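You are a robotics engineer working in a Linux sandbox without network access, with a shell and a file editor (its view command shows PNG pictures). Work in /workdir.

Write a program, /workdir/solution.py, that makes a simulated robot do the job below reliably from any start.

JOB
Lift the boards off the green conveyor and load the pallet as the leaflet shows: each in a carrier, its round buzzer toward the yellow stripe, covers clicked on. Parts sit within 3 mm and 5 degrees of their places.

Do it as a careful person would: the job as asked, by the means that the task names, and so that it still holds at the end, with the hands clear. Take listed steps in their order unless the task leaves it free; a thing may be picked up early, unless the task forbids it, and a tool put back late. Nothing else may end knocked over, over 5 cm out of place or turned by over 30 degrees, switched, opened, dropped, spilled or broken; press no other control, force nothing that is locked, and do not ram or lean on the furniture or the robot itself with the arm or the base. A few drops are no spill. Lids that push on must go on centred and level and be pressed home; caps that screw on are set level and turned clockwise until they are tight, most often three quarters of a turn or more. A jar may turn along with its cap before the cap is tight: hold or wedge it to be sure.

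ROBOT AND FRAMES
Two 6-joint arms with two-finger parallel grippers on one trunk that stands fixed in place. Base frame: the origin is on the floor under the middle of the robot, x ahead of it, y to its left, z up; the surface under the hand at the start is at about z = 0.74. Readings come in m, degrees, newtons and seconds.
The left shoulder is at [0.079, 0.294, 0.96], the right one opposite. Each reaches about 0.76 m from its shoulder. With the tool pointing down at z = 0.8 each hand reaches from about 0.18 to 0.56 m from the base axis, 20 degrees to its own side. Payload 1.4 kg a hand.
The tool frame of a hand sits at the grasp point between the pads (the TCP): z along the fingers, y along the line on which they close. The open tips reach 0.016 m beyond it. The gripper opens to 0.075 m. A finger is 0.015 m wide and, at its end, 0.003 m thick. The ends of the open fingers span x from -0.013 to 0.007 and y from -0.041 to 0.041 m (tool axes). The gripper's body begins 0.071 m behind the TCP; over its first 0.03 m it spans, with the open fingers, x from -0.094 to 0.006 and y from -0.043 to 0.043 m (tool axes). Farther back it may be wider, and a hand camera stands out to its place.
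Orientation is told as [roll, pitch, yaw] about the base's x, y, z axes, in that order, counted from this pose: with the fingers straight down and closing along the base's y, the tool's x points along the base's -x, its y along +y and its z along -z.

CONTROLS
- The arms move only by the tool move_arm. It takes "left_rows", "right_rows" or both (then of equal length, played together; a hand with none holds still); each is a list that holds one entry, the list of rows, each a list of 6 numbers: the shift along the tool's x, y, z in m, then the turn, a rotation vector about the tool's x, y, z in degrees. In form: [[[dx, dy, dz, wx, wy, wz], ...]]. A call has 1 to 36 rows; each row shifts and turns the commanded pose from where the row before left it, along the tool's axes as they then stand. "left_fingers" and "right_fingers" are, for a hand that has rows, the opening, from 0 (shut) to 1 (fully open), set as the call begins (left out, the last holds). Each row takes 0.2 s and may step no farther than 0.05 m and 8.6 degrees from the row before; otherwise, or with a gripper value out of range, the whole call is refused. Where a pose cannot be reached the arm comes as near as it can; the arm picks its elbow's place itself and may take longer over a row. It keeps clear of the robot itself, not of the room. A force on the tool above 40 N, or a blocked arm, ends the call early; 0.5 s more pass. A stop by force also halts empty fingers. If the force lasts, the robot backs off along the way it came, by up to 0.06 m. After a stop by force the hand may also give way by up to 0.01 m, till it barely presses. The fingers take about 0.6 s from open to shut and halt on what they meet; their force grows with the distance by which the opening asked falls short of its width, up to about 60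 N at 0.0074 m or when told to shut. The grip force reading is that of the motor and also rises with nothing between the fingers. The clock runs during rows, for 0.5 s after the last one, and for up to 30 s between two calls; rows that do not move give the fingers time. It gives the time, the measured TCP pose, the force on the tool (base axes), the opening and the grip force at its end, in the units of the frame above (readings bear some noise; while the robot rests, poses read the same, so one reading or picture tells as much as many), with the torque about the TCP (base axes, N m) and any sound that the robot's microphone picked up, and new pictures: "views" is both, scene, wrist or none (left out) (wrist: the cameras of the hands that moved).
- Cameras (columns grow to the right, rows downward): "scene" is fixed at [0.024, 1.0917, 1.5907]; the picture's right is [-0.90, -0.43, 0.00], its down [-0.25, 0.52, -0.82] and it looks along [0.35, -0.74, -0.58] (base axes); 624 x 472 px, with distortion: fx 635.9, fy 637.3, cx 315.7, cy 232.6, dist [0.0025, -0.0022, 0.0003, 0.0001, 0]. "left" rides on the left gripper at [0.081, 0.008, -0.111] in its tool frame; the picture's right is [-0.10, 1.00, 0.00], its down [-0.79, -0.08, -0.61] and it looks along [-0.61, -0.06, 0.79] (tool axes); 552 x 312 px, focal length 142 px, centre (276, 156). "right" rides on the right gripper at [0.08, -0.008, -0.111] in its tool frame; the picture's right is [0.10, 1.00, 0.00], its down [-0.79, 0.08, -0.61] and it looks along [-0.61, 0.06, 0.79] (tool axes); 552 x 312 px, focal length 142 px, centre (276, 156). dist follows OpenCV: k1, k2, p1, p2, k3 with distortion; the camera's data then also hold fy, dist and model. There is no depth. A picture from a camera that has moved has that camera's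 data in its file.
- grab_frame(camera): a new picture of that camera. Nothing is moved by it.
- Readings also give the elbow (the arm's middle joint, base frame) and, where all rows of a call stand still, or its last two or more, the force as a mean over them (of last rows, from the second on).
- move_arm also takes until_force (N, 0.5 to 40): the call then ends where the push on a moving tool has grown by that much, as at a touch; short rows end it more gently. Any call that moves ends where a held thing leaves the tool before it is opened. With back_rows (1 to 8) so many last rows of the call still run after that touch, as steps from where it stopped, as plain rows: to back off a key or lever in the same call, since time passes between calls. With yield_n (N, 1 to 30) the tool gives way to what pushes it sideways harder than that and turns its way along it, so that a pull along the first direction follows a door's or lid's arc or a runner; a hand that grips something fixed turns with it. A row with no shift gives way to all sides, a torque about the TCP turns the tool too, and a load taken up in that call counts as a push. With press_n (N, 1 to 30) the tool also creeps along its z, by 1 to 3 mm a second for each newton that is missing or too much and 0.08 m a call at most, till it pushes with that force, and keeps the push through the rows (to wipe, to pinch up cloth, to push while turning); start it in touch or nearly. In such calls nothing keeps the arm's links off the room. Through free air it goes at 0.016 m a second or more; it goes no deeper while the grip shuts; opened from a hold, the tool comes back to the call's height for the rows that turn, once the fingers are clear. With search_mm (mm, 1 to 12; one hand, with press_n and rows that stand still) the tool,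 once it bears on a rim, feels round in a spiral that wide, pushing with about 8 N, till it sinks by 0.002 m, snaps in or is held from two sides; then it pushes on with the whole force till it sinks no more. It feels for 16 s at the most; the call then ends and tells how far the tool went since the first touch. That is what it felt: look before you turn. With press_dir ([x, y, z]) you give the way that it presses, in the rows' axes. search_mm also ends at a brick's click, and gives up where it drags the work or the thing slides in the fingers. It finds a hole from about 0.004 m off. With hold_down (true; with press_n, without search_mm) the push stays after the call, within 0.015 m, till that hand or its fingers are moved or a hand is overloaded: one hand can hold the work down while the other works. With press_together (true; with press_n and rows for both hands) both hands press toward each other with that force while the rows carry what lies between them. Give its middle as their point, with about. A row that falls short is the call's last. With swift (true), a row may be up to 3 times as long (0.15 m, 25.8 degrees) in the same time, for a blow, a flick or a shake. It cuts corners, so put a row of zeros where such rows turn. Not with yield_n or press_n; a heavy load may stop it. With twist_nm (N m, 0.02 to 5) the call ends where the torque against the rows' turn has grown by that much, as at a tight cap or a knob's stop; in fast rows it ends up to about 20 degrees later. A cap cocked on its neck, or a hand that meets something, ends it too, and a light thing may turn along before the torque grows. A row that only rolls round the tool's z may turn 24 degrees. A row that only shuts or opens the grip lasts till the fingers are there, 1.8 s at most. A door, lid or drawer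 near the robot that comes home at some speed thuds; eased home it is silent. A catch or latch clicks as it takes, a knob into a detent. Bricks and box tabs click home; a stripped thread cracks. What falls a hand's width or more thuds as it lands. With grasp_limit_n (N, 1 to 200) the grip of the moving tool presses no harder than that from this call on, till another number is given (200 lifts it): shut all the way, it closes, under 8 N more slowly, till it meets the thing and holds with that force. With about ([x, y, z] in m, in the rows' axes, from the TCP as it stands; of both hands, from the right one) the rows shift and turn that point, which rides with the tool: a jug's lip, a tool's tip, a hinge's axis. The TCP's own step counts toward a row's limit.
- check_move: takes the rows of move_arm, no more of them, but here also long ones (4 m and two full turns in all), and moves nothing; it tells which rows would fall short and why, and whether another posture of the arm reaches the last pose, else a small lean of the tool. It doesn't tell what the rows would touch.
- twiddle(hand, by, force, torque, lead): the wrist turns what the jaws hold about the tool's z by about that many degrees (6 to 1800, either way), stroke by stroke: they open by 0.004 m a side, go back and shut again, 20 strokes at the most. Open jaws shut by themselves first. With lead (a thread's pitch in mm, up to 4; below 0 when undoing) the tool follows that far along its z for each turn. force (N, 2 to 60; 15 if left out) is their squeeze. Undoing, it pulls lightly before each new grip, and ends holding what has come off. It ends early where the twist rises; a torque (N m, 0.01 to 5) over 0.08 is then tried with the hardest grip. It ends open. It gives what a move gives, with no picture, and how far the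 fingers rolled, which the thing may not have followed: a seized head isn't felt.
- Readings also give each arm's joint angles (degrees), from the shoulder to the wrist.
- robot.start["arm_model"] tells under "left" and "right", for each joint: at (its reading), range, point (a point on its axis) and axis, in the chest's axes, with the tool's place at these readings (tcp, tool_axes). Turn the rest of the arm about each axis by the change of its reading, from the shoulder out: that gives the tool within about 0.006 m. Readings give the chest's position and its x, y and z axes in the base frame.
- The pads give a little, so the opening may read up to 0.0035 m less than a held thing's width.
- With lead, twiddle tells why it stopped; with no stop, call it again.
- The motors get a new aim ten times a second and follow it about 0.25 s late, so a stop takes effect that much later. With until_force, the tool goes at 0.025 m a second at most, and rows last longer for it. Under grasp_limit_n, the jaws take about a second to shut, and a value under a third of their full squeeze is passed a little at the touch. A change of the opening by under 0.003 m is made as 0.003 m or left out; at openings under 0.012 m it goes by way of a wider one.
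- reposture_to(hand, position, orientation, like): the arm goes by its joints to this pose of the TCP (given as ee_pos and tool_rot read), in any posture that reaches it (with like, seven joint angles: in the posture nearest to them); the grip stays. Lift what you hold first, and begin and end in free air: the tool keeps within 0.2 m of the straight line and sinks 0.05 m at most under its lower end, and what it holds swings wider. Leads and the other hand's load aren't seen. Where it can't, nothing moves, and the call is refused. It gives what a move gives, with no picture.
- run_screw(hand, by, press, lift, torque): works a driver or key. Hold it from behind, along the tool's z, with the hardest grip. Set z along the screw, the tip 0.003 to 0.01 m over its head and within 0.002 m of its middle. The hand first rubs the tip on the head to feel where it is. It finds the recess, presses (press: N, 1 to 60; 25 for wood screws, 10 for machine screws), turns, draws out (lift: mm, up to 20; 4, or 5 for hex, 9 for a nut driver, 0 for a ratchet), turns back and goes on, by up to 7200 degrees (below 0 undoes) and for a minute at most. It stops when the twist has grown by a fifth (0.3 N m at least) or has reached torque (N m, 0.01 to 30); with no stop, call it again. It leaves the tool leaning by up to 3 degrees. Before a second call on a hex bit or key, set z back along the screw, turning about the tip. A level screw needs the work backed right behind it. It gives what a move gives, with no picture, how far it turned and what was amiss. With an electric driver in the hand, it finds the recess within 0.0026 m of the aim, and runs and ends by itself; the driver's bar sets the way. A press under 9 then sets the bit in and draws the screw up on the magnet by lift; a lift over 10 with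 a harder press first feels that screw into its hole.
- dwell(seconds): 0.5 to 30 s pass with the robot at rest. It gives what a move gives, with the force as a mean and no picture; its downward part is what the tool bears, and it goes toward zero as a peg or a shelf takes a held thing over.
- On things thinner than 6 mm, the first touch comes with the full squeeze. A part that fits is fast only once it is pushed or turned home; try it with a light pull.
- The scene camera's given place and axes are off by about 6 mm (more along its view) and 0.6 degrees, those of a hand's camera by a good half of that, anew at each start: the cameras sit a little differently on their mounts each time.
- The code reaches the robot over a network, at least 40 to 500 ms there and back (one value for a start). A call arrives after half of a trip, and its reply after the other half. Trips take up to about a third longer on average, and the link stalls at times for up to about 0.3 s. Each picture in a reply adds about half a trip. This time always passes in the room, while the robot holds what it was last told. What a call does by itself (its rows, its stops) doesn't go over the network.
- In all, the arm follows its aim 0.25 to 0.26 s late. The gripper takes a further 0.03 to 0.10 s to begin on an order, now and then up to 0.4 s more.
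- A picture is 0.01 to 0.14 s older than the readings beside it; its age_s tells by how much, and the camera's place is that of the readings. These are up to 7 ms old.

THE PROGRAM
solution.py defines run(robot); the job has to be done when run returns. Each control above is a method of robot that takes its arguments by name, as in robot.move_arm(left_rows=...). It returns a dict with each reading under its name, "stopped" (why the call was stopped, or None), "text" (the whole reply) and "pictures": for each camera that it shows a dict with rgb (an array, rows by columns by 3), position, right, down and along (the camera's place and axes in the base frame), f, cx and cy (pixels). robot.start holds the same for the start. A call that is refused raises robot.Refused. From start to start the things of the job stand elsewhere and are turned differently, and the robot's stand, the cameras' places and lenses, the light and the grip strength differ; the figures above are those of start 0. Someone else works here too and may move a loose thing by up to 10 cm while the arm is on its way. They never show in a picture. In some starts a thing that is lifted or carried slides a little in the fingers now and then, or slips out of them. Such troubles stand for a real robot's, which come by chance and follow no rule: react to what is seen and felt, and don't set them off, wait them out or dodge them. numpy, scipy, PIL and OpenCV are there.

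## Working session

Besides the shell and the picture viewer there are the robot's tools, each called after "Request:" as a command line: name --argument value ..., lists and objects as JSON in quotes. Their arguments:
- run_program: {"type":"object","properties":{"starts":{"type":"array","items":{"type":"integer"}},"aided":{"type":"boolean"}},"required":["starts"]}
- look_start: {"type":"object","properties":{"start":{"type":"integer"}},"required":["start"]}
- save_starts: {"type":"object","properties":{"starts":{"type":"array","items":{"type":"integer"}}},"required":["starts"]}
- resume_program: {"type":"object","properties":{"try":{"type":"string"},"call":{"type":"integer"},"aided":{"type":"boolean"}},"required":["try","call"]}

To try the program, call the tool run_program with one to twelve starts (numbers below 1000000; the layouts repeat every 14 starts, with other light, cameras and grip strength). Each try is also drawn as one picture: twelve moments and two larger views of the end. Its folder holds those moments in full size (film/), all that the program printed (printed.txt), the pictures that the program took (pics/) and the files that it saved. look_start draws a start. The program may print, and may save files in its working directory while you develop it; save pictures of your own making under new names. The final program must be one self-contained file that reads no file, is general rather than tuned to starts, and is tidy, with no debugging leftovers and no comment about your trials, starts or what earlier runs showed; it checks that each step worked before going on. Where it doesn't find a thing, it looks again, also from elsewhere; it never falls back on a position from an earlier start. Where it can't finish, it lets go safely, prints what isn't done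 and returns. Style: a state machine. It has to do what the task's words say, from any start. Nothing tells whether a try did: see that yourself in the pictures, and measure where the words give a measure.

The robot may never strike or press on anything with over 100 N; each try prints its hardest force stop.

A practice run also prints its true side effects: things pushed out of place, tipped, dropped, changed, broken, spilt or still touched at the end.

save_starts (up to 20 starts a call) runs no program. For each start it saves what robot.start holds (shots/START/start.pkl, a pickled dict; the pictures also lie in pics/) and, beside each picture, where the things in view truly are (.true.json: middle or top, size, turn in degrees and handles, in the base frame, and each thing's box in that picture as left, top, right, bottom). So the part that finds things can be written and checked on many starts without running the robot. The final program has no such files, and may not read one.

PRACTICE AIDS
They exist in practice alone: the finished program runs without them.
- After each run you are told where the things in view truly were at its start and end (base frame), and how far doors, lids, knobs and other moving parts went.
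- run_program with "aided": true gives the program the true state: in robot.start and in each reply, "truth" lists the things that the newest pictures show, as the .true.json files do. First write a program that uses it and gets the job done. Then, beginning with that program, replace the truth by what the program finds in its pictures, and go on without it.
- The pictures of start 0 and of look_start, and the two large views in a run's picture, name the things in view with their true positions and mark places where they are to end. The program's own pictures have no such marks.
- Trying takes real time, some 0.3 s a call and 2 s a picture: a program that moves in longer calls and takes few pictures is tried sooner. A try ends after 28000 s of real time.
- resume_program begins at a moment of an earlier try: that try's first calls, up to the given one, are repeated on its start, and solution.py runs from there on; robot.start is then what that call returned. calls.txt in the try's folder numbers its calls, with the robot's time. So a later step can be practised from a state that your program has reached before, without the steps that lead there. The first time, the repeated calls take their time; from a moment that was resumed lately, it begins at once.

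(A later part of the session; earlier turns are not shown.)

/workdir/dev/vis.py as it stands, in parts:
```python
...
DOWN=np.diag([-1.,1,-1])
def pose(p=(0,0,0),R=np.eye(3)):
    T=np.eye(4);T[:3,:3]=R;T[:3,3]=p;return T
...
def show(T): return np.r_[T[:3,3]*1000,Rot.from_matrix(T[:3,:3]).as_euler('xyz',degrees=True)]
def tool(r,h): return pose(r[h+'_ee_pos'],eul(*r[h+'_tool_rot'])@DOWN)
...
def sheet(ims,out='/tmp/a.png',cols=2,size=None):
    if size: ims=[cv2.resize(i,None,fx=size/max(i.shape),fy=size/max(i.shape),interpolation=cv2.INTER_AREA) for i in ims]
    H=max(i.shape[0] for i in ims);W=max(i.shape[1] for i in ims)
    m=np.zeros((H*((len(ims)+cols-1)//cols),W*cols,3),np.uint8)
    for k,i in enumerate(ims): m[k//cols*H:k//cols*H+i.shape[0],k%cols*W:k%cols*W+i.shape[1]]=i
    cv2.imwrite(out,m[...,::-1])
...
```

```bash
cd /workdir; ls -la . dev runs shots | head -120; cat dev/vis.py
```

```text
.:
total 32
drwxr-xr-x  7 agent agent 4096 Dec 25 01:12 .
drwxr-xr-x 22 root  root  4096 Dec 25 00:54 ..
drwxr-xr-x  3 agent agent 4096 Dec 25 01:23 dev
drwxr-xr-x  2 agent agent 4096 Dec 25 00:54 pics
drwxr-xr-x  8 agent agent 4096 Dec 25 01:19 runs
drwxr-xr-x 36 agent agent 4096 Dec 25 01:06 shots
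-rw-r--r--  1 agent agent 1416 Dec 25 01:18 solution.py
drwxr-xr-x  3 agent agent 4096 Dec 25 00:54 start0

dev:
total 546924
drwxr-xr-x 3 agent agent      4096 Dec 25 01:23 .
drwxr-xr-x 7 agent agent      4096 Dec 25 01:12 ..
drwxr-xr-x 2 agent agent      4096 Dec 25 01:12 __pycache__
-rw-r--r-- 1 agent agent  26879072 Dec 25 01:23 board.pkl
-rw-r--r-- 1 agent agent       723 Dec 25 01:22 calib.py
-rw-r--r-- 1 agent agent  53756354 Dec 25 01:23 carrier.pkl
-rw-r--r-- 1 agent agent  71674780 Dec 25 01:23 cover.pkl
-rw-r--r-- 1 agent agent       589 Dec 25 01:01 crop.py
-rw-r--r-- 1 agent agent      1953 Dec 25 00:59 kin.py
-rw-r--r-- 1 agent agent       640 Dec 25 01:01 mont.py
-rw-r--r-- 1 agent agent  17916706 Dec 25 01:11 pal.pkl
-rw-r--r-- 1 agent agent  58232147 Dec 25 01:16 pal12.pkl
-rw-r--r-- 1 agent agent  55992476 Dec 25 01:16 pal3.pkl
-rw-r--r-- 1 agent agent 161256555 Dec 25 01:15 palobs.pkl
-rw-r--r-- 1 agent agent 114223459 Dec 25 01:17 palobs2.pkl
-rw-r--r-- 1 agent agent      2649 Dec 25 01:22 shapes0.py
-rw-r--r-- 1 agent agent       660 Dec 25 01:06 t1.py
-rw-r--r-- 1 agent agent      1588 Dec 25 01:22 t10.py
-rw-r--r-- 1 agent agent      1179 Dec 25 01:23 t11.py
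-rw-r--r-- 1 agent agent       790 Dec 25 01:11 t2.py
-rw-r--r-- 1 agent agent      1393 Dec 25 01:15 t3.py
-rw-r--r-- 1 agent agent       538 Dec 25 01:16 t4.py
-rw-r--r-- 1 agent agent      1378 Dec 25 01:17 t5.py
-rw-r--r-- 1 agent agent      1425 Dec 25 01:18 t6.py
-rw-r--r-- 1 agent agent       816 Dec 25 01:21 t7.py
-rw-r--r-- 1 agent agent       434 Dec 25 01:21 t8.py
-rw-r--r-- 1 agent agent       869 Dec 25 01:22 t9.py
-rw-r--r-- 1 agent agent     11800 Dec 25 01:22 vis.py

runs:
total 32
drwxr-xr-x 8 agent agent 4096 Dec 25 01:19 .
drwxr-xr-x 7 agent agent 4096 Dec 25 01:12 ..
drwxr-xr-x 4 agent agent 4096 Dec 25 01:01 002_start0
drwxr-xr-x 4 agent agent 4096 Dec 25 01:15 005_start12
drwxr-xr-x 4 agent agent 4096 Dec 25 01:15 005_start3
drwxr-xr-x 4 agent agent 4096 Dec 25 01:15 005_start5
drwxr-xr-x 4 agent agent 4096 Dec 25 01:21 006_start3
drwxr-xr-x 4 agent agent 4096 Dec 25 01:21 006_start5

shots:
total 144
drwxr-xr-x 36 agent agent 4096 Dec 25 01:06 .
drwxr-xr-x  7 agent agent 4096 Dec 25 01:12 ..
drwxr-xr-x  3 agent agent 4096 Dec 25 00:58 0
drwxr-xr-x  3 agent agent 4096 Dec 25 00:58 1
drwxr-xr-x  3 agent agent 4096 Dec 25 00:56 10
drwxr-xr-x  3 agent agent 4096 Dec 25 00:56 11
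drwxr-xr-x  3 agent agent 4096 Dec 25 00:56 12
drwxr-xr-x  3 agent agent 4096 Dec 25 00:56 13
drwxr-xr-x  3 agent agent 4096 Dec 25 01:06 14
drwxr-xr-x  3 agent agent 4096 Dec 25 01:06 15
drwxr-xr-x  3 agent agent 4096 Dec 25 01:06 16
drwxr-xr-x  3 agent agent 4096 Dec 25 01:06 17
drwxr-xr-x  3 agent agent 4096 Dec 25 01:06 18
drwxr-xr-x  3 agent agent 4096 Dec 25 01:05 19
drwxr-xr-x  3 agent agent 4096 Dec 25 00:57 2
drwxr-xr-x  3 agent agent 4096 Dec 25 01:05 20
drwxr-xr-x  3 agent agent 4096 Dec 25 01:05 21
drwxr-xr-x  3 agent agent 4096 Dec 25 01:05 22
drwxr-xr-x  3 agent agent 4096 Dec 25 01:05 23
drwxr-xr-x  3 agent agent 4096 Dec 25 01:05 24
drwxr-xr-x  3 agent agent 4096 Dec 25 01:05 25
drwxr-xr-x  3 agent agent 4096 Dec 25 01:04 26
drwxr-xr-x  3 agent agent 4096 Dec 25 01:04 27
drwxr-xr-x  3 agent agent 4096 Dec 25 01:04 28
drwxr-xr-x  3 agent agent 4096 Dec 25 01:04 29
drwxr-xr-x  3 agent agent 4096 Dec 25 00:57 3
drwxr-xr-x  3 agent agent 4096 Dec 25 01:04 30
drwxr-xr-x  3 agent agent 4096 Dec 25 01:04 31
drwxr-xr-x  3 agent agent 4096 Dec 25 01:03 32
drwxr-xr-x  3 agent agent 4096 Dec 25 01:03 33
drwxr-xr-x  3 agent agent 4096 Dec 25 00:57 4
drwxr-xr-x  3 agent agent 4096 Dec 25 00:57 5
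drwxr-xr-x  3 agent agent 4096 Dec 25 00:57 6
drwxr-xr-x  3 agent agent 4096 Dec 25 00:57 7
drwxr-xr-x  3 agent agent 4096 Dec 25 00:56 8
drwxr-xr-x  3 agent agent 4096 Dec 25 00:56 9
import numpy as np, cv2, pickle, json, time
from scipy.spatial.transform import Rotation as Rot
from scipy.spatial import ConvexHull
from scipy import sparse
from scipy.sparse.linalg import splu
np.set_printoptions(precision=2,suppress=True,linewidth=200)
DOWN=np.diag([-1.,1,-1])
def pose(p=(0,0,0),R=np.eye(3)):
    T=np.eye(4);T[:3,:3]=R;T[:3,3]=p;return T
def eul(r,p,y): return Rot.from_euler('xyz',[r,p,y],degrees=True).as_matrix()
def inv(T): return pose(-T[:3,:3].T@T[:3,3],T[:3,:3].T)
def ap(T,P): return np.asarray(P)@T[:3,:3].T+T[:3,3]
def nudge(T,d): return T@pose(d[:3],Rot.from_rotvec(d[3:]).as_matrix())
def diff(A,B):
    D=inv(A)@B; return np.r_[D[:3,3],Rot.from_matrix(D[:3,:3]).as_rotvec()]
def show(T): return np.r_[T[:3,3]*1000,Rot.from_matrix(T[:3,:3]).as_euler('xyz',degrees=True)]
def tool(r,h): return pose(r[h+'_ee_pos'],eul(*r[h+'_tool_rot'])@DOWN)
COL=dict(plate=(60,62,62),yellow=(220,180,30),guide=(175,170,150),alu=(150,147,132),orange=(205,95,30),clear=(75,105,135),
 green=(35,110,60),blue=(30,70,150),plug=(150,135,110),black=(30,30,32),white=(215,215,205),finger=(42,42,42),table=(100,130,142),belt=(30,62,42))
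YCC=np.array([[.299,.587,.114],[-.169,-.331,.5],[.5,-.419,-.081]],np.float32)
class Shape:
    def __init__(s): s.edges=[];s.solids=[]
    def line(s,pts,closed=False):
        pts=np.array(pts,float)/1000
        s.edges+=list(zip(pts,np.roll(pts,-1,0)))[:None if closed else -1]
    def solid(s,pts,mat):
        pts=np.array(pts,float)/1000; eq=ConvexHull(pts).equations
        eq=eq[np.sort(np.unique(eq.round(5),axis=0,return_index=True)[1])]
        s.solids.append((eq,pts,mat))
    def prism(s,A,B,mat,edges='all'):
        if edges: s.line(B,True)
        if edges=='all':
            s.line(A,True)
            for a,b in zip(A,B): s.line([a,b])
        s.solid(list(A)+list(B),mat)
    def box(s,x,y,z,mat,edges='all'):
        s.prism(*[[(x[0],y[0],h),(x[1],y[0],h),(x[1],y[1],h),(x[0],y[1],h)] for h in z],mat,edges)
    def rod(s,x,y,z,r,mat,n=10):
        s.prism(*[[(x+r*np.cos(a),y+r*np.sin(a),h) for a in np.arange(n)*2*np.pi/n] for h in z],mat,'top')
    def done(s):
        s.E=np.array(s.edges); return s
class View:
    def __init__(s,p):
        s.rgb=np.asarray(p['rgb'])[...,:3].astype(np.float32); s.f=np.array([p['f'],p.get('fy',p['f'])]); s.c=np.array([p['cx'],p['cy']])-0.5
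        s.T=pose(p['position'],Rot.from_matrix(np.array([p['right'],p['down'],p['along']]).T).as_matrix())
        s.size=np.array(s.rgb.shape[1::-1]); s.mask=np.zeros(s.rgb.shape[:2],np.uint8); s.blur=0.75
    def px(s,Pc): return Pc[...,:2]/np.maximum(Pc[...,2:],1e-3)*s.f+s.c
    def at(s,img,uv):
        uv=uv.astype(np.float32); sh=uv.shape[:-1]; uv=uv.reshape(len(uv),-1,2)
        return cv2.remap(img,uv[...,0],uv[...,1],cv2.INTER_CUBIC if img.dtype!=np.uint8 else cv2.INTER_NEAREST,borderMode=cv2.BORDER_REPLICATE).reshape(sh+img.shape[2:])
def cast(v,items,uv):
    """nearness (1/depth) of the first opaque face, its number (0: none), and a code for the clear faces before it"""
    xy=((uv.reshape(-1,2)-v.c)/v.f).T.astype(np.float32); N=xy.shape[1]
    near=np.zeros(N,np.float32); face=np.zeros(N,np.int64); mats=[None]; veils=[]
    for sh,T in items:
        for eq,pts,mat in sh.solids:
            base=len(mats); mats+=[mat]*len(eq)
            Pc=ap(T,pts)
            if Pc[:,2].min()>0.002:
                q=Pc[:,:2]/Pc[:,2:]; lo,hi=q.min(0),q.max(0)
                k=np.flatnonzero((xy[0]>=lo[0])&(xy[0]<=hi[0])&(xy[1]>=lo[1])&(xy[1]<=hi[1]))
            else: k=np.arange(N)
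            if not len(k): continue
            n=eq[:,:3]@T[:3,:3].T; d=eq[:,3]-n@T[:3,3]; front=np.flatnonzero(d>0)
            if not len(front): continue
            co=(-n/d[:,None]).astype(np.float32); w=co[:,:2]@xy[:,k]+co[:,2:]
            wf=w[front]; enter=wf.min(0); hit=enter>np.maximum(w[d<=0].max(0),near[k])
            k=k[hit]; f=base+front[wf[:,hit].argmin(0)]
            if mat=='clear': veils.append((k,enter[hit],f))
            else: near[k]=enter[hit]; face[k]=f
    veil=np.zeros(N,np.int64)
    for k,w,f in veils: veil[k]+=(w>near[k])*(f*f*7919%10007+1)
    sh=uv.shape[:-1]
    return near.reshape(sh),face.reshape(sh),veil.reshape(sh),mats
def samples(v,items,step=2.0,most=700):
    shape,Tco=items[0]
    E=ap(Tco,shape.E); ok=(E[...,2]>0.01).all(1)
    uv=v.px(E); L=np.linalg.norm(uv[:,1]-uv[:,0],axis=1)
    n=np.where(ok,np.minimum(L/step+.3,300),0).astype(int)
    e=np.repeat(np.arange(len(n)),n); j=np.arange(n.sum())-np.repeat(np.cumsum(n)-n,n); t=(j+.5)/n[e]
    za,zb=E[e,0,2],E[e,1,2]; t=t*za/(t*za+(1-t)*zb)
    Pc=E[e,0]+(E[e,1]-E[e,0])*t[:,None]; q=v.px(Pc)
    k=np.flatnonzero(((q>4)&(q<v.size-5)).all(1))
    if len(k): k=k[v.at(v.mask,q[k])==0]
    if len(k): k=k[cast(v,items,q[k])[0]*(Pc[k,2]-0.0004)<1]
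    if len(k)>most: k=k[np.linspace(0,len(k)-1,most).astype(int)]
    d=(uv[:,1]-uv[:,0])[e[k]]/L[e[k],None]
    return e[k],t[k],np.c_[-d[:,1],d[:,0]],e[k]*40+j[k]//8
def points(shape,e,t): return shape.E[e,0]+(shape.E[e,1]-shape.E[e,0])*t[:,None]
def measure(v,items,q,n,group,r,adapt,ground='table'):
    h=0.25 if r<=2 else 0.5; soft=max(0.0,r/5-.3); sig=np.hypot(v.blur,soft)
    half=2*sig+.5; m=int(round(half/h)); pad=int(round(2*sig/h)); S=int(round(r/h)); N=len(q)
    ray=lambda c:q[:,None]+((np.arange(-c,c)+.5)*h)[None,:,None]*n[:,None]
    near,face,veil,mats=cast(v,items,ray(m+pad))
    img=cv2.GaussianBlur(v.rgb,(0,0),soft) if soft>.3 else v.rgb
    I=v.at(img,ray(m+S)); I0=I[:,S:S+2*m]
    K=np.exp(-.5*((np.arange(2*m)[:,None]+pad-np.arange(2*(m+pad))[None])*h/sig)**2); K/=K.sum(1,keepdims=True)
    nominal=np.array([COL[x or ground] for x in mats],float)[face]
    nominal=np.where(veil[...,None]>0,.5*nominal+.5*np.array(COL['clear']),nominal)
    if adapt:
        key=(face*100003+veil)*1000003+group[:,None]
        u,first,lab=np.unique(key,return_index=True,return_inverse=True); lab=lab.reshape(N,-1)
        key2=np.where(face>0,face*100003+veil,-key-1)
        u2,first2,lab2=np.unique(key2,return_index=True,return_inverse=True); lab2=lab2.reshape(N,-1)
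        step=2 if h<.3 else 1; Ks=K[::step]
        A=sparse.kron(sparse.identity(N),Ks*(Ks>.004),format='csr')@sparse.csr_matrix((np.ones(lab2.size),(np.arange(lab2.size),lab2.ravel())))
        y=I0[:,::step].reshape(-1,3); gain=y.mean(0)/np.einsum('ij,njc->nic',Ks,nominal).mean((0,1))
        prior=nominal.reshape(-1,3)[first2]*gain; lam=adapt
        c=splu((A.T@A+lam*sparse.identity(len(u2))).tocsc()).solve(A.T@y+lam*prior)
        colour=c[lab2]
    else: colour=nominal
    M=(YCC*np.array([[1.7],[1.],[1.]])*(1 if r<=2 else np.array([[1],[2],[2]]))).astype(np.float32); colour=colour@M.T; I=I@M.T
    Tm=np.einsum('ij,njc->nic',K,colour)
    win=np.hanning(2*m+2)[1:-1]**.5; win/=win.sum()
    Tm-=np.einsum('i,nic->nc',win,Tm)[:,None]
    Iw=np.lib.stride_tricks.sliding_window_view(I,2*m,axis=1)
    cross=np.einsum('nsci,nic->ns',Iw,(Tm*win[:,None]).astype(np.float32)); w32=win.astype(np.float32)
    var=np.maximum((np.lib.stride_tricks.sliding_window_view((I*I).sum(2),2*m,axis=1)@w32)-((Iw@w32)**2).sum(2),0)
    tt=np.einsum('i,nic->n',win,Tm*Tm)+1e-6
    gain=np.clip(cross/tt[:,None],*((.75,1.3) if adapt else (.5,1.6)))
    sim=2*gain*cross/(var+gain**2*tt[:,None]+12)
    ts=np.arange(-S,S+1)*h
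    a,b,c=sim[:,:-2],sim[:,1:-1],sim[:,2:]
    sc=np.where((b>=a)&(b>c),b-.25*(ts[1:-1]/r)**2,-1); j=sc.argmax(1); i=np.arange(N)
    a,b,c=a[i,j],b[i,j],c[i,j]
    off=ts[1:-1][j]+.5*h*(a-c)/np.minimum(a-2*b+c,-1e-6)
    mid=m+pad; real=(face[:,mid]!=face[:,mid-1])|(veil[:,mid]!=veil[:,mid-1])
    step_=((colour[:,mid]-colour[:,mid-1])**2).sum(1)
    want=real*step_/(step_+25**2)*tt/(tt+40)
    w=want*np.where(sc[i,j]>0,np.clip((b-.4)/.5,0,1)**2,0)
    return np.where(w>0,off,0),w,want
def jac(v,T,P,n):
    Pc=ap(T,P); z=Pc[:,2]; g=n*v.f/z[:,None]
    g=np.c_[g,-(g*Pc[:,:2]).sum(1)/z]@T[:3,:3]
    return np.c_[g,np.cross(P,g)]
def fit(v,items,sig,radii=(8,6,4,3,2,2,1.5,1.5),ground='table',step=2.):
    shape,T=items[0];T0=T
    for r in radii:
        its=[(shape,T)]+list(items[1:])
        e,t,n,grp=samples(v,its,step,700 if r<=2 else 400); P=points(shape,e,t)
        if len(e)<10: return T,0,0
        q=v.px(ap(T,P)); off,w,want=measure(v,its,q,n,grp,r,0 if r>3 else (3. if r>2 else .3),ground); tgt=(q*n).sum(1)+off
        for it in range(4):
            res=tgt-(v.px(ap(T,P))*n).sum(1); J=jac(v,T,P,n)
            W=w/(1+(res/((.7,.5,.3,.3)[it]*r))**2)**2
            H=J.T@(J*W[:,None])+np.diag(1/np.square(sig))
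            T=nudge(T,np.linalg.solve(H,J.T@(W*res)+diff(T,T0)/np.square(sig)))
    return T,float((w*(np.abs(res)<0.5)).sum()/want.sum()),float(w.sum())
def draw(v,items,scale=3,box=None,n=None,gamma=1):
    im=cv2.resize((255*(v.rgb.clip(0,255)/255)**gamma).astype(np.uint8),None,fx=scale,fy=scale,interpolation=cv2.INTER_CUBIC); Q=[]
    for i,(sh,T) in enumerate(items[:n]):
        e,t,_,_=samples(v,[items[i]]+[o for j,o in enumerate(items) if j!=i],step=4/scale if scale>3 else 1.5,most=9999)
        q=(v.px(ap(T,points(sh,e,t)))+.5)*scale-.5; Q.append(q)
        for x,y in q.round().astype(int): im[y:y+1+(scale>4),x:x+1+(scale>4)]=[(255,0,0),(255,0,255),(0,255,0),(0,255,255)][i%4]
    if box in('auto','first'):
        q=np.vstack(Q if box=='auto' else Q[:1]); lo=np.maximum(q.min(0)-6*scale,0).astype(int); hi=(q.max(0)+6*scale).astype(int); im=im[lo[1]:hi[1],lo[0]:hi[0]]
    elif box: im=im[box[1]*scale:box[3]*scale,box[0]*scale:box[2]*scale]
    return im
def sheet(ims,out='/tmp/a.png',cols=2,size=None):
    if size: ims=[cv2.resize(i,None,fx=size/max(i.shape),fy=size/max(i.shape),interpolation=cv2.INTER_AREA) for i in ims]
    H=max(i.shape[0] for i in ims);W=max(i.shape[1] for i in ims)
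    m=np.zeros((H*((len(ims)+cols-1)//cols),W*cols,3),np.uint8)
    for k,i in enumerate(ims): m[k//cols*H:k//cols*H+i.shape[0],k%cols*W:k%cols*W+i.shape[1]]=i
    cv2.imwrite(out,m[...,::-1])
def darkmask(v):
    m=np.zeros(v.rgb.shape[:2],np.uint8)
    cv2.fillPoly(m,[np.array([(230,128),(246,128),(250,200),(303,200),(303,126),(322,126),(390,195),(385,240),(340,311),(215,311),(165,240),(140,205)])],1)
    v.mask=m
def pnp(v,P,uv):
    K=np.array([[v.f[0],0,v.c[0]],[0,v.f[1],v.c[1]],[0,0,1]])
    ok,r,t=cv2.solvePnP(np.array(P,float)/1000,np.array(uv,float),K,None,flags=cv2.SOLVEPNP_SQPNP)
    return pose(t.ravel(),Rot.from_rotvec(r.ravel()).as_matrix())
def bundle(make,g,free,obs,radii=(3,3,2,2,2,1.5,1.5,1.5,1.5,1.5),psig=3.,step=1.5,verbose=True,ground='table',tsig=(.02,.1)):
    g=dict(g);g0=dict(g)
    for r in radii:
        sh=make(g); shs=[make({**g,k:g[k]+.01}) for k in free]
        m=len(free);N=m+6*len(obs);H=np.zeros((N,N));b=np.zeros(N);allr=[]
        for i,o in enumerate(obs):
            v,T=o[:2]; its=[(sh,T)]+list(o[2] if len(o)>2 else ()); e,t,n,grp=samples(v,its,step,1500); P=points(sh,e,t)
            q=v.px(ap(T,P)); res,w,want=measure(v,its,q,n,grp,r,0 if r>3 else (3. if r>2 else .3),ground); f0=(q*n).sum(1)
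            J=np.zeros((len(e),N))
            for k,s2 in enumerate(shs): J[:,k]=((v.px(ap(T,points(s2,e,t)))*n).sum(1)-f0)/.01
            J[:,m+6*i:m+6*i+6]=jac(v,T,P,n)
            W=w/(1+(res/(0.5*r))**2)**2; H+=J.T@(J*W[:,None]); b+=J.T@(W*res); allr.append((w*(np.abs(res)<.5)).sum()/want.sum())
        H[:m,:m]+=np.eye(m)/psig**2; b[:m]+=np.array([g0[k]-g[k] for k in free])/psig**2
        H[m:,m:]+=np.diag(np.tile([1/tsig[0]**2]*3+[1/tsig[1]**2]*3,len(obs)))
        x=np.linalg.solve(H,b)*1.3
        for k,n_ in enumerate(free): g[n_]+=x[k]
        for i,o in enumerate(obs): o[1]=nudge(o[1],x[m+6*i:m+6*i+6])
    sd=np.sqrt(np.diag(np.linalg.inv(H)))[:m]*.5
    if verbose: print(' '.join(f'{k}={g[k]:.2f}~{s:.2f}' for k,s in zip(free,sd)),np.round(allr,2))
    return g
```

```bash
cd /workdir; cat dev/shapes0.py; cat dev/kin.py; cat dev/calib.py; cat solution.py
```

```text
from vis import *
def things(r):
    th=r['truth']; return th['things'] if isinstance(th,dict) else th
def tpose(t): return pose(t['centre'][:2]+[t['foot_top_z'][0]],eul(0,0,t['yaw']+90))
PAL=dict(bot=4,top=12,sx0=-66.2,sx1=-56.5,sy=156.3,cx=4.4,pitch=104.5,gx=51.4,gy=35.2,th=5,lx=17.3,ly=17.3,h1=5.5,h2=10,ridge=2.5,ex=5,ey=0,px=67.8)
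def pallet(g=PAL):
    g=type('G',(),g); s=Shape()
    s.box((-g.px,g.px),(-160,160),(g.bot,g.top),'plate')
    s.box((g.sx0,g.sx1),(-g.sy,g.sy),(g.top-1,g.top+.2),'yellow','top')
    prof=[(0,0),(0,g.h1),(g.ridge,g.h2),(g.th,g.h2),(g.th,0)]
    for k in(-1,0,1):
        for a in(-1,1):
            for b in(-1,1):
                s.prism(*[[(g.cx+a*x,k*g.pitch+b*(g.gy+u),g.top+z) for u,z in prof] for x in(g.gx-g.lx,g.gx+g.ex)],'guide')
                s.prism(*[[(g.cx+a*(g.gx+u),k*g.pitch+b*y,g.top+z) for u,z in prof] for y in(g.gy-g.ly,g.gy+g.ey)],'guide')
    return s.done()
CAR=dict(L=50,W=34,H=26,wall=2,floor=2,px=43,py=27,pr=4,ph=21,tw=8,tt=2,th=26,tx=50)
def carrier(g=CAR):
    g=type('G',(),g); s=Shape()
    s.box((-g.L,g.L),(-g.W+g.wall,g.W-g.wall),(0,g.floor),'alu')
    for b in(-1,1):
        s.box((-g.L,g.L),(b*(g.W-g.wall),b*g.W),(0,g.H),'alu')
        s.box((b*(g.tx-g.tt),b*g.tx),(-g.tw,g.tw),(g.floor,g.th),'alu')
        for a in(-1,1): s.rod(a*g.px,b*g.py,(g.floor,g.ph),g.pr,'alu')
    return s.done()
COV=dict(L=53,W=36.5,H=21,hl=25,hw=6,hh=36,sk=7)
def cover(g=COV):
    g=type('G',(),g); s=Shape()
    s.box((-g.L,g.L),(-g.W,g.W),(0,g.H),'clear')
    s.box((-g.hl,g.hl),(-g.hw,g.hw),(g.H,g.hh),'orange')
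    return s.done()
BRD=dict(L=47,W=31,t=1.6,rx=43.3,ry=27.4,rr=3,bx=-37,by=-12.5,br=6.2,bh=11,ch=8.6,a0=-33.5,a1=38,ay0=-28.5,ay1=-22.5,b0=-35.5,b1=38,by0=21.5,by1=27.5,
 n0=-43,n1=-37,ny0=-1.5,ny1=6.5,f0=37,f1=43,fy0=-6,fy1=14.5,lx=-3.5,ly=-1.3,ls=5.3,lh=3,c1x=10,c1y=-9.3,c2x=13,c2y=4.5,c3x=22,c3y=-6.7,kx=20,ky=13)
def board(g=BRD,col='green'):
    g=type('G',(),g); s=Shape()
    s.box((-g.L,g.L),(-g.W,g.W),(0,g.t),col)
    for a in(-1,1):
        for b in(-1,1): s.rod(a*g.rx,b*g.ry,(1,g.t+.1),g.rr,'white',8); s.rod(a*g.rx,b*g.ry,(1,g.t+.2),1.4,'black',5)
    s.rod(g.bx,g.by,(g.t,g.bh),g.br,'black')
    for x,y in(((g.a0,g.a1),(g.ay0,g.ay1)),((g.b0,g.b1),(g.by0,g.by1)),((g.n0,g.n1),(g.ny0,g.ny1)),((g.f0,g.f1),(g.fy0,g.fy1))): s.box(x,y,(g.t,g.ch),'plug')
    s.box((g.lx-g.ls,g.lx+g.ls),(g.ly-g.ls,g.ly+g.ls),(g.lh-.1,g.lh),'white','top')
    s.box((g.lx-6,g.lx+6),(g.ly-6,g.ly+6),(g.t,g.lh-.1),'black',None)
    for x,y,a,b in((g.c1x,g.c1y,2.3,2.3),(g.c2x,g.c2y,2.3,2.3),(g.c3x,g.c3y,4.8,2)): s.box((x-a,x+a),(y-b,y+b),(g.t,3),'black','top')
    return s.done()
import numpy as np, pickle
from scipy.spatial.transform import Rotation as Rot
from scipy.optimize import least_squares
R0=np.diag([-1.,1,-1])
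def rpy(r,p,y): return Rot.from_euler('xyz',[r,p,y],degrees=True).as_matrix()@R0
class Arm:
    def __init__(s,m,chest=(0,0,0.96)):
        s.idx=[0,1,3,4,5,6]
        s.at=np.array(m['at'])[s.idx]; s.rng=np.array(m['range'])[s.idx]
        s.pt=np.array(m['point'])[s.idx]+chest; s.ax=np.array(m['axis'])[s.idx]; s.ax/=np.linalg.norm(s.ax,axis=1)[:,None]
        s.tcp=np.array(m['tcp'])+chest; s.R=np.array(m['tool_axes']).T
    def fk(s,q):
        R=np.eye(3);t=np.zeros(3)
        for i in range(6):
            Ri=Rot.from_rotvec(s.ax[i]*np.radians(q[i]-s.at[i])).as_matrix()
            t=t+R@(s.pt[i]-Ri@s.pt[i]); R=R@Ri
        return R@s.tcp+t,R@s.R
    def ik(s,p,R,q0=None):
        def f(q):
            a,b=s.fk(q); return np.r_[(a-p)*1000,Rot.from_matrix(b@R.T).as_rotvec()*300]
        r=least_squares(f,np.clip(s.at if q0 is None else q0,s.rng[:,0]+.1,s.rng[:,1]-.1),bounds=(s.rng[:,0],s.rng[:,1]))
        return r.x,np.linalg.norm(r.fun)
if __name__=='__main__':
    d=pickle.load(open('../shots/0/start.pkl','rb'))
    np.set_printoptions(precision=1,suppress=True)
    L=Arm(d['arm_model']['left']);Rr=Arm(d['arm_model']['right'])
    for name,A,p,yaw in [('board',L,(.53,.28,.805),0),('board',L,(.53,.5,.805),-10),('mid',L,(.46,-.02,.77),0),('Lright',L,(.46,-.12,.77),0),('Lright up',L,(.46,-.12,.83),0),('Lleft',L,(.46,.08,.77),0),('Rleft',Rr,(.45,.14,.76),0),('Rleft up',Rr,(.45,.14,.83),0),('cover',Rr,(.646,-.12,.77),-10),('cover',Rr,(.643,-.017,.77),4),('cover',L,(.612,.016,.77),24),('cover',L,(.61,.107,.77),-22),('carr',Rr,(.628,-.458,.76),31),('carr',Rr,(.591,-.227,.76),30)]:
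        out=[]
        for t in range(0,55,5):
            q,e=A.ik(np.array(p),rpy(0,-t,yaw))
            if e<.5: out.append((t,q.round(0)))
        print(name,p,yaw,out[0] if out else None,out[1:3])
from shapes0 import *
import kin
from scipy.optimize import least_squares
def calibrate(s,h,log):
    obs=pickle.load(open('palobs2.pkl','rb'))
    A=kin.Arm(log[0]['arm_model'][h]); Q=lambda r:np.array(r[h+'_joint angles'])[A.idx]
    o=[x for x in obs if x[3]==s and x[5]==h]
    def cam(x,r,Tv): q=Q(r); return pose(*A.fk(q+x[:6]))@inv(pose(*A.fk(q)))@nudge(Tv,x[6:12]*[1e-3,1e-3,1e-3,.01745,.01745,.01745])
    def res(x):
        return np.array([show(inv(cam(x,log[i],v.T))@nudge(Tp,[x[12]/1e3,x[13]/1e3,0,0,0,x[14]*.01745])@inv(T)) for v,T,_,_,i,_,Tp in o])
    f=least_squares(lambda x:np.r_[(res(x)/[.5,.5,.5,.2,.2,.2]).ravel(),x/([2]*6+[3]*3+[.4]*3+[.4,.4,.3])],np.zeros(15))
    return lambda r,v:cam(f.x,r,v.T)
import sys; sys.path.insert(0,'/workdir/dev')
from vis import *
import kin
def rows_to(A,B,step=0.03,ang=6):
    rv=Rot.from_matrix(A[:3,:3].T@B[:3,:3]).as_rotvec(); dp=B[:3,3]-A[:3,3]
    n=int(max(1,np.ceil(np.linalg.norm(dp)/step),np.ceil(np.degrees(np.linalg.norm(rv))/ang)))
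    rows=[];R=A[:3,:3]
    for i in range(n):
        rows.append([*(R.T@dp/n),*np.degrees(rv/n)]); R=R@Rot.from_rotvec(rv/n).as_matrix()
    return [[float(x) for x in r] for r in rows]
def run(robot):
    out=[]
    cmd={h:tool(robot.start,h) for h in('left','right')}
    arm={h:kin.Arm(robot.start['arm_model'][h]) for h in cmd}
    def go(h,T,still=0):
        r=robot.move_arm(**{h+'_rows':[rows_to(cmd[h],T)+[[0]*6]*still]}); cmd[h]=T; return r
    for h,T in(('left',pose((.43,0,.88),eul(0,-20,0)@DOWN)),('right',pose((.40,-.15,.88),eul(0,0,0)@DOWN))):
        A=arm[h]; q0,_=A.ik(T[:3,3],T[:3,:3]); go(h,T,3)
        seq=list(np.arange(0,3,.25))+list(np.arange(3,-3,-.25))+list(np.arange(-3,2,.25))+[2,2,2,2.1,2.2,2.3,2.4,2.5,3.5,3.5,3.5,-2,-2,-2,-2,2,2,2,-3,-3,-3]
        rec=[]
        for a in seq:
            qc=q0+a*np.array([.3,1,1,1,.7,.7]); r=go(h,pose(*A.fk(qc))); Tt=tool(r,h); q,_=A.ik(Tt[:3,3],Tt[:3,:3],qc)
            rec.append(np.r_[qc-q0,q-q0,r[h+'_force'],r['time_s']])
        out.append(np.array(rec))
        go(h,pose((.3,.35 if h=='left' else -.35,.95),DOWN))
    pickle.dump(out,open('log.pkl','wb'))
```

View /workdir/start0/pics/000_scene.png

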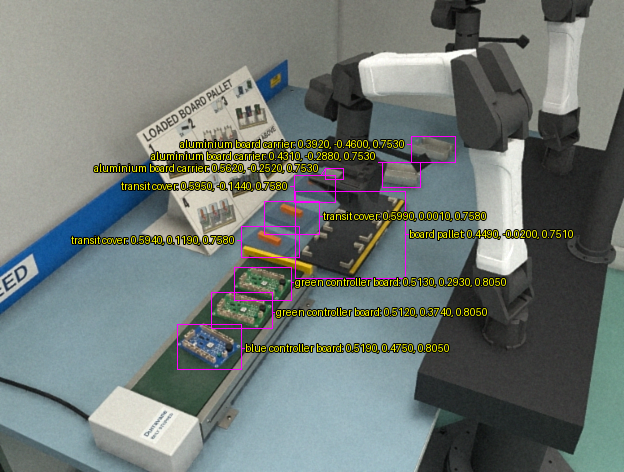

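```bash
cd /workdir; ls runs/005_start3 runs/005_start3/pics | head -60; cat shots/0/pics/*scene*.true.json | head -c 3500; python3 -c "
import pickle
d=pickle.load(open('shots/0/start.pkl','rb'))
print(d.keys()); print(d['arm_model']['left'])"
```

```text
runs/005_start3:
calls.txt
film
film.png
log.pkl
pics
printed.txt
solution.py

runs/005_start3/pics:
000_left.json
000_left.png
000_right.json
000_right.png
000_scene.json
000_scene.png
002_right.json
002_right.png
002_scene.json
002_scene.png
003_left.json
003_left.png
004_left.json
004_left.png
006_left.json
006_left.png
007_left.json
007_left.png
008_left.json
008_left.png
010_left.json
010_left.png
011_left.json
011_left.png
012_left.json
012_left.png
014_left.json
014_left.png
015_left.json
015_left.png
016_left.json
016_left.png
018_left.json
018_left.png
020_left.json
020_left.png
022_left.json
022_left.png
023_left.json
023_left.png
024_left.json
024_left.png
026_left.json
026_left.png
027_left.json
027_left.png
028_left.json
028_left.png
030_left.json
030_left.png
{"time_s": 0.0, "things": [{"name": "board pallet", "centre": [0.449, -0.02, 0.751], "size": [0.32, 0.136, 0.022], "yaw": -91.0, "tilt": 0, "foot_top_z": [0.74, 0.762], "box": [295, 191, 405, 278]}, {"name": "aluminium board carrier", "centre": [0.562, -0.252, 0.753], "size": [0.068, 0.1, 0.026], "yaw": -84.0, "tilt": 0, "foot_top_z": [0.74, 0.766], "box": [325, 168, 343, 179]}, {"name": "aluminium board carrier", "centre": [0.431, -0.288, 0.753], "size": [0.068, 0.1, 0.026], "yaw": -82.0, "tilt": 0, "foot_top_z": [0.74, 0.766], "box": [382, 162, 420, 187]}, {"name": "aluminium board carrier", "centre": [0.392, -0.46, 0.753], "size": [0.068, 0.1, 0.026], "yaw": -100.0, "tilt": 0, "foot_top_z": [0.74, 0.766], "box": [411, 136, 455, 162]}, {"name": "green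 controller board", "centre": [0.512, 0.374, 0.805], "size": [0.062, 0.094, 0.013], "yaw": -87.0, "tilt": 0, "foot_top_z": [0.798, 0.811], "box": [211, 292, 272, 328]}, {"name": "blue controller board", "centre": [0.519, 0.475, 0.805], "size": [0.062, 0.094, 0.013], "yaw": -100.0, "tilt": 0, "foot_top_z": [0.798, 0.811], "box": [177, 324, 241, 369]}, {"name": "green controller board", "centre": [0.513, 0.293, 0.805], "size": [0.062, 0.094, 0.013], "yaw": -88.0, "tilt": 0, "foot_top_z": [0.798, 0.811], "box": [234, 267, 291, 300]}, {"name": "transit cover", "centre": [0.594, 0.119, 0.758], "size": [0.073, 0.106, 0.036], "yaw": -98.0, "tilt": 0, "foot_top_z": [0.74, 0.776], "box": [241, 226, 299, 257]}, {"name": "transit cover", "centre": [0.599, 0.001, 0.758], "size": [0.073, 0.106, 0.036], "yaw": -98.0, "tilt": 0, "foot_top_z": [0.74, 0.776], "box": [264, 201, 319, 234]}, {"name": "transit cover", "centre": [0.595, -0.144, 0.758], "size": [0.073, 0.106, 0.036], "yaw": -90.0, "tilt": 0, "foot_top_z": [0.74, 0.776], "box": [294, 175, 335, 202]}]}dict_keys(['stopped', 'text', 'time_s', 'left_ee_pos', 'left_tool_rot', 'left_force', 'left_moment', 'left_gripper_width', 'left_grasp_force', 'left_joint angles', 'left_elbow', 'right_ee_pos', 'right_tool_rot', 'right_force', 'right_moment', 'right_gripper_width', 'right_grasp_force', 'right_joint angles', 'right_elbow', 'chest position', 'chest axes', 'pictures', 'arm_model'])
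{'at': [18.75, 16.97, 0.0, 88.51, 74.56, 90.57, 18.32], 'range': [[-148.0, 173.0], [-88.0, 118.0], [0.0, 0.0], [2.0, 175.0], [-88.0, 88.0], [2.0, 178.0], [-118.0, 118.0]], 'point': [[0.06, 0.3, -0.0409], [0.0789, 0.2935, 0.0], [0.0789, 0.2935, 0.0], [0.1519, 0.2688, 0.2525], [0.3906, 0.1878, 0.2449], [0.428, 0.1751, 0.1709], [0.3907, 0.1881, 0.1356]], 'axis': [[0.0, 0.0, -1.0], [0.3214, 0.9469, 0.0], [0.0, 0.0, 0.0], [0.3214, 0.9469, 0.0], [0.3214, 0.9469, 0.0], [0.9469, -0.3214, -0.0006], [-0.0026, -0.0097, 1.0]], 'slides': [False, False, False, False, False, False, False], 'tcp': [0.3471, 0.1897, 0.0045], 'tool_axes': [[-1.0, 0.0074, -0.0026], [0.0074, 0.9999, 0.0097], [0.0026, 0.0097, -1.0]]}
```

```bash
cd /workdir/dev; cat > t12.py <<'E'
from shapes0 import *
for s in (3,):
    log=pickle.load(open(f'../runs/005_start{s}/log.pkl','rb'))
    for i,r in enumerate(log):
        if 'tag' in r: print(i,r['tag'],r.get('hand'),show(tool(r,r['hand'])@pose(R=DOWN)).round(0),r[r['hand']+'_gripper_width'],list(r['pictures']))
ims=[]
for s in (3,5,12):
    log=pickle.load(open(f'../runs/005_start{s}/log.pkl','rb'))
    k=[r for r in log if r.get('tag')=='finger' and r['hand']=='left']
    for r in k[:3]:
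        im=r['pictures']['left']['rgb'][100:312,130:430]
        ims.append(cv2.resize((255*(im/255.)**.6).astype(np.uint8),None,fx=2,fy=2,interpolation=cv2.INTER_CUBIC))
sheet(ims,cols=3)
E
python3 t12.py
```

```text
1  left [299. 351. 951.  -0.   1.  -1.] 0.0751 []
2  right [ 302. -353.  950.   -0.    1.    0.] 0.0751 ['scene', 'right']
3 pallet left [383. 102. 808.  -1. -26.  -3.] 0.0751 ['left']
4 pallet left [442. -12. 848.  -1.  -0.  15.] 0.0751 ['left']
5 pallet left [373.  65. 815.  -1.  -6.  -8.] 0.0751 ['left']
6 pallet left [373. -50. 860.   3.  -2.   4.] 0.0751 ['left']
7 pallet left [435.  58. 825.   5.   1.  -8.] 0.0751 ['left']
8 pallet left [405. -80. 850.   3. -21.   9.] 0.0751 ['left']
9 pallet left [353.   7. 821.   5.   7.  12.] 0.0751 ['left']
10 pallet left [412. -48. 868.   1. -10.   6.] 0.0751 ['left']
11 pallet left [354.  66. 843.   3. -20.  -7.] 0.0751 ['left']
12 pallet left [374. -88. 867.  -2. -24.  20.] 0.0751 ['left']
13 pallet left [ 384. -102.  852.   -3.  -19.   19.] 0.0751 ['left']
14 pallet left [365.  31. 850.   1. -27.  -8.] 0.0751 ['left']
15  left [538. 163. 876.   0. -21.  -5.] 0.0751 []
16 cover left [548. 160. 835.   0. -11.  -6.] 0.0751 ['left']
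17 cover left [567. 158. 814.  -0. -25.  -6.] 0.0751 ['left']
18 cover left [594. 154. 805.  -1. -34.  -5.] 0.0751 ['left']
19 cover left [586. 156. 821.   0. -30. -30.] 0.0751 ['left']
20 cover left [570. -10. 842.  -2. -40.  24.] 0.0751 ['left']
21 cover left [603.   8. 830.  -2. -48.  26.] 0.0751 ['left']
22 cover left [612.  10. 816.  -3. -50.  26.] 0.0751 ['left']
23 cover left [599.  14. 806.   1. -35.  -1.] 0.0751 ['left']
24  left [401.  97. 882.   1.  -0.   4.] 0.0751 []
25 board left [539. 274. 877.   0.  -6.  -2.] 0.0751 ['left']
26 board left [562. 273. 850.   0.  -9.  -2.] 0.0751 ['left']
27 board left [549. 274. 832.  -0. -28.  -2.] 0.0751 ['left']
28 board left [555. 274. 854.  -1. -21.  26.] 0.0751 ['left']
29 board left [524. 370. 873.   1.  -4.   6.] 0.0751 ['left']
30 board left [557. 373. 855.   0.  -8.   6.] 0.0751 ['left']
31 board left [531. 368. 830.   0. -27.   5.] 0.0751 ['left']
32 board left [545. 371. 854.  -1. -21.  35.] 0.0751 ['left']
33 board left [523. 513. 875.   1. -13.  -6.] 0.0751 ['left']
34 board left [550. 511. 845.   1. -15.  -7.] 0.0751 ['left']
35 board left [533. 505. 828.  -1. -27.  -7.] 0.0751 ['left']
36 board left [543. 511. 855.  -0. -21.  22.] 0.0751 ['left']
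37 open left [306. 349. 898.  -0.  -0.   1.] 0.0751 ['left']
38 finger left [306. 349. 897.  -0.  -0.   1.] 0.0381 ['left']
39 finger left [306. 349. 897.  -0.  -0.   1.] 0.0111 ['left']
40 finger left [306. 349. 897.  -0.  -0.   1.] 0.0751 ['left']
41 pallet right [441.  15. 846.   4.  -4.  12.] 0.0751 ['right']
42 pallet right [434. -83. 835.  -3.   2.  15.] 0.0751 ['right']
43 pallet right [421.  92. 864.  -1. -21.   1.] 0.0751 ['right']
44 pallet right [414.  64. 833.  -1.  -7.  -4.] 0.0751 ['right']
45 pallet right [355. -39. 820.  -1. -17.  11.] 0.0751 ['right']
46 pallet right [441. -29. 863.  -3.  -5.   6.] 0.0751 ['right']
47 pallet right [443.  50. 826.   2.  -8.  -4.] 0.0751 ['right']
48 pallet right [412.  78. 835.   1. -10.  11.] 0.0751 ['right']
49 pallet right [412. -78. 843.  -2.  -3.   2.] 0.0751 ['right']
50 pallet right [356.  52. 826.   1.  -3.  -2.] 0.0751 ['right']
51 pallet right [448. -60. 848.   4. -19.   8.] 0.0751 ['right']
52 pallet right [417.  -4. 810.  -3.  -9.  -6.] 0.0751 ['right']
53  right [ 520. -102.  854.   -1.  -18.  -15.] 0.0751 []
54 cover right [ 536. -106.  833.    0.  -11.  -16.] 0.0751 ['right']
55 cover right [ 569. -117.  800.   -1.  -28.  -15.] 0.0751 ['right']
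56 cover right [ 578. -122.  786.   -1.  -33.  -15.] 0.0751 ['right']
57 cover right [ 570. -116.  807.   -1.  -29.   10.] 0.0751 ['right']
58 cover right [571.  -3. 844.  -0. -30.  24.] 0.0751 ['right']
59 cover right [598.  12. 821.   0. -36.  24.] 0.0751 ['right']
60 cover right [607.  17. 810.   0. -38.  24.] 0.0751 ['right']
61 cover right [604.  14. 835.  -1. -37.  49.] 0.0751 ['right']
62  right [418. -96. 882.   0.   1.   6.] 0.0751 []
63 carrier right [ 461. -255.  837.    0.   -0.    1.] 0.0751 ['right']
64 carrier right [ 490. -254.  802.    0.   -0.    2.] 0.0751 ['right']
65 carrier right [ 476. -255.  790.    0.  -28.    2.] 0.0751 ['right']
66 carrier right [ 481. -254.  805.    1.  -20.  -32.] 0.0751 ['right']
67 carrier right [ 534. -347.  837.   -1.   -1.    7.] 0.0751 ['right']
68 carrier right [ 560. -344.  811.   -1.   -7.    8.] 0.0751 ['right']
69 carrier right [ 543. -343.  787.    0.  -28.    8.] 0.0751 ['right']
70 carrier right [ 550. -345.  808.    1.  -21.  -27.] 0.0751 ['right']
71 carrier right [ 389. -390.  825.    0.    0.   32.] 0.0751 ['right']
72 carrier right [ 407. -375.  801.    0.    1.   34.] 0.0751 ['right']
73 carrier right [ 400. -380.  792.    1.  -28.   32.] 0.0751 ['right']
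74 carrier right [ 402. -381.  800.    0.  -20.   -2.] 0.0751 ['right']
75 open right [ 297. -348.  893.    1.    1.    0.] 0.0751 ['right']
76 finger right [ 296. -348.  893.    1.    1.    0.] 0.037 ['right']
77 finger right [ 295. -348.  894.    1.    1.    0.] 0.0111 ['right']
78 finger right [ 296. -348.  894.    1.    1.    0.] 0.0747 ['right']
```

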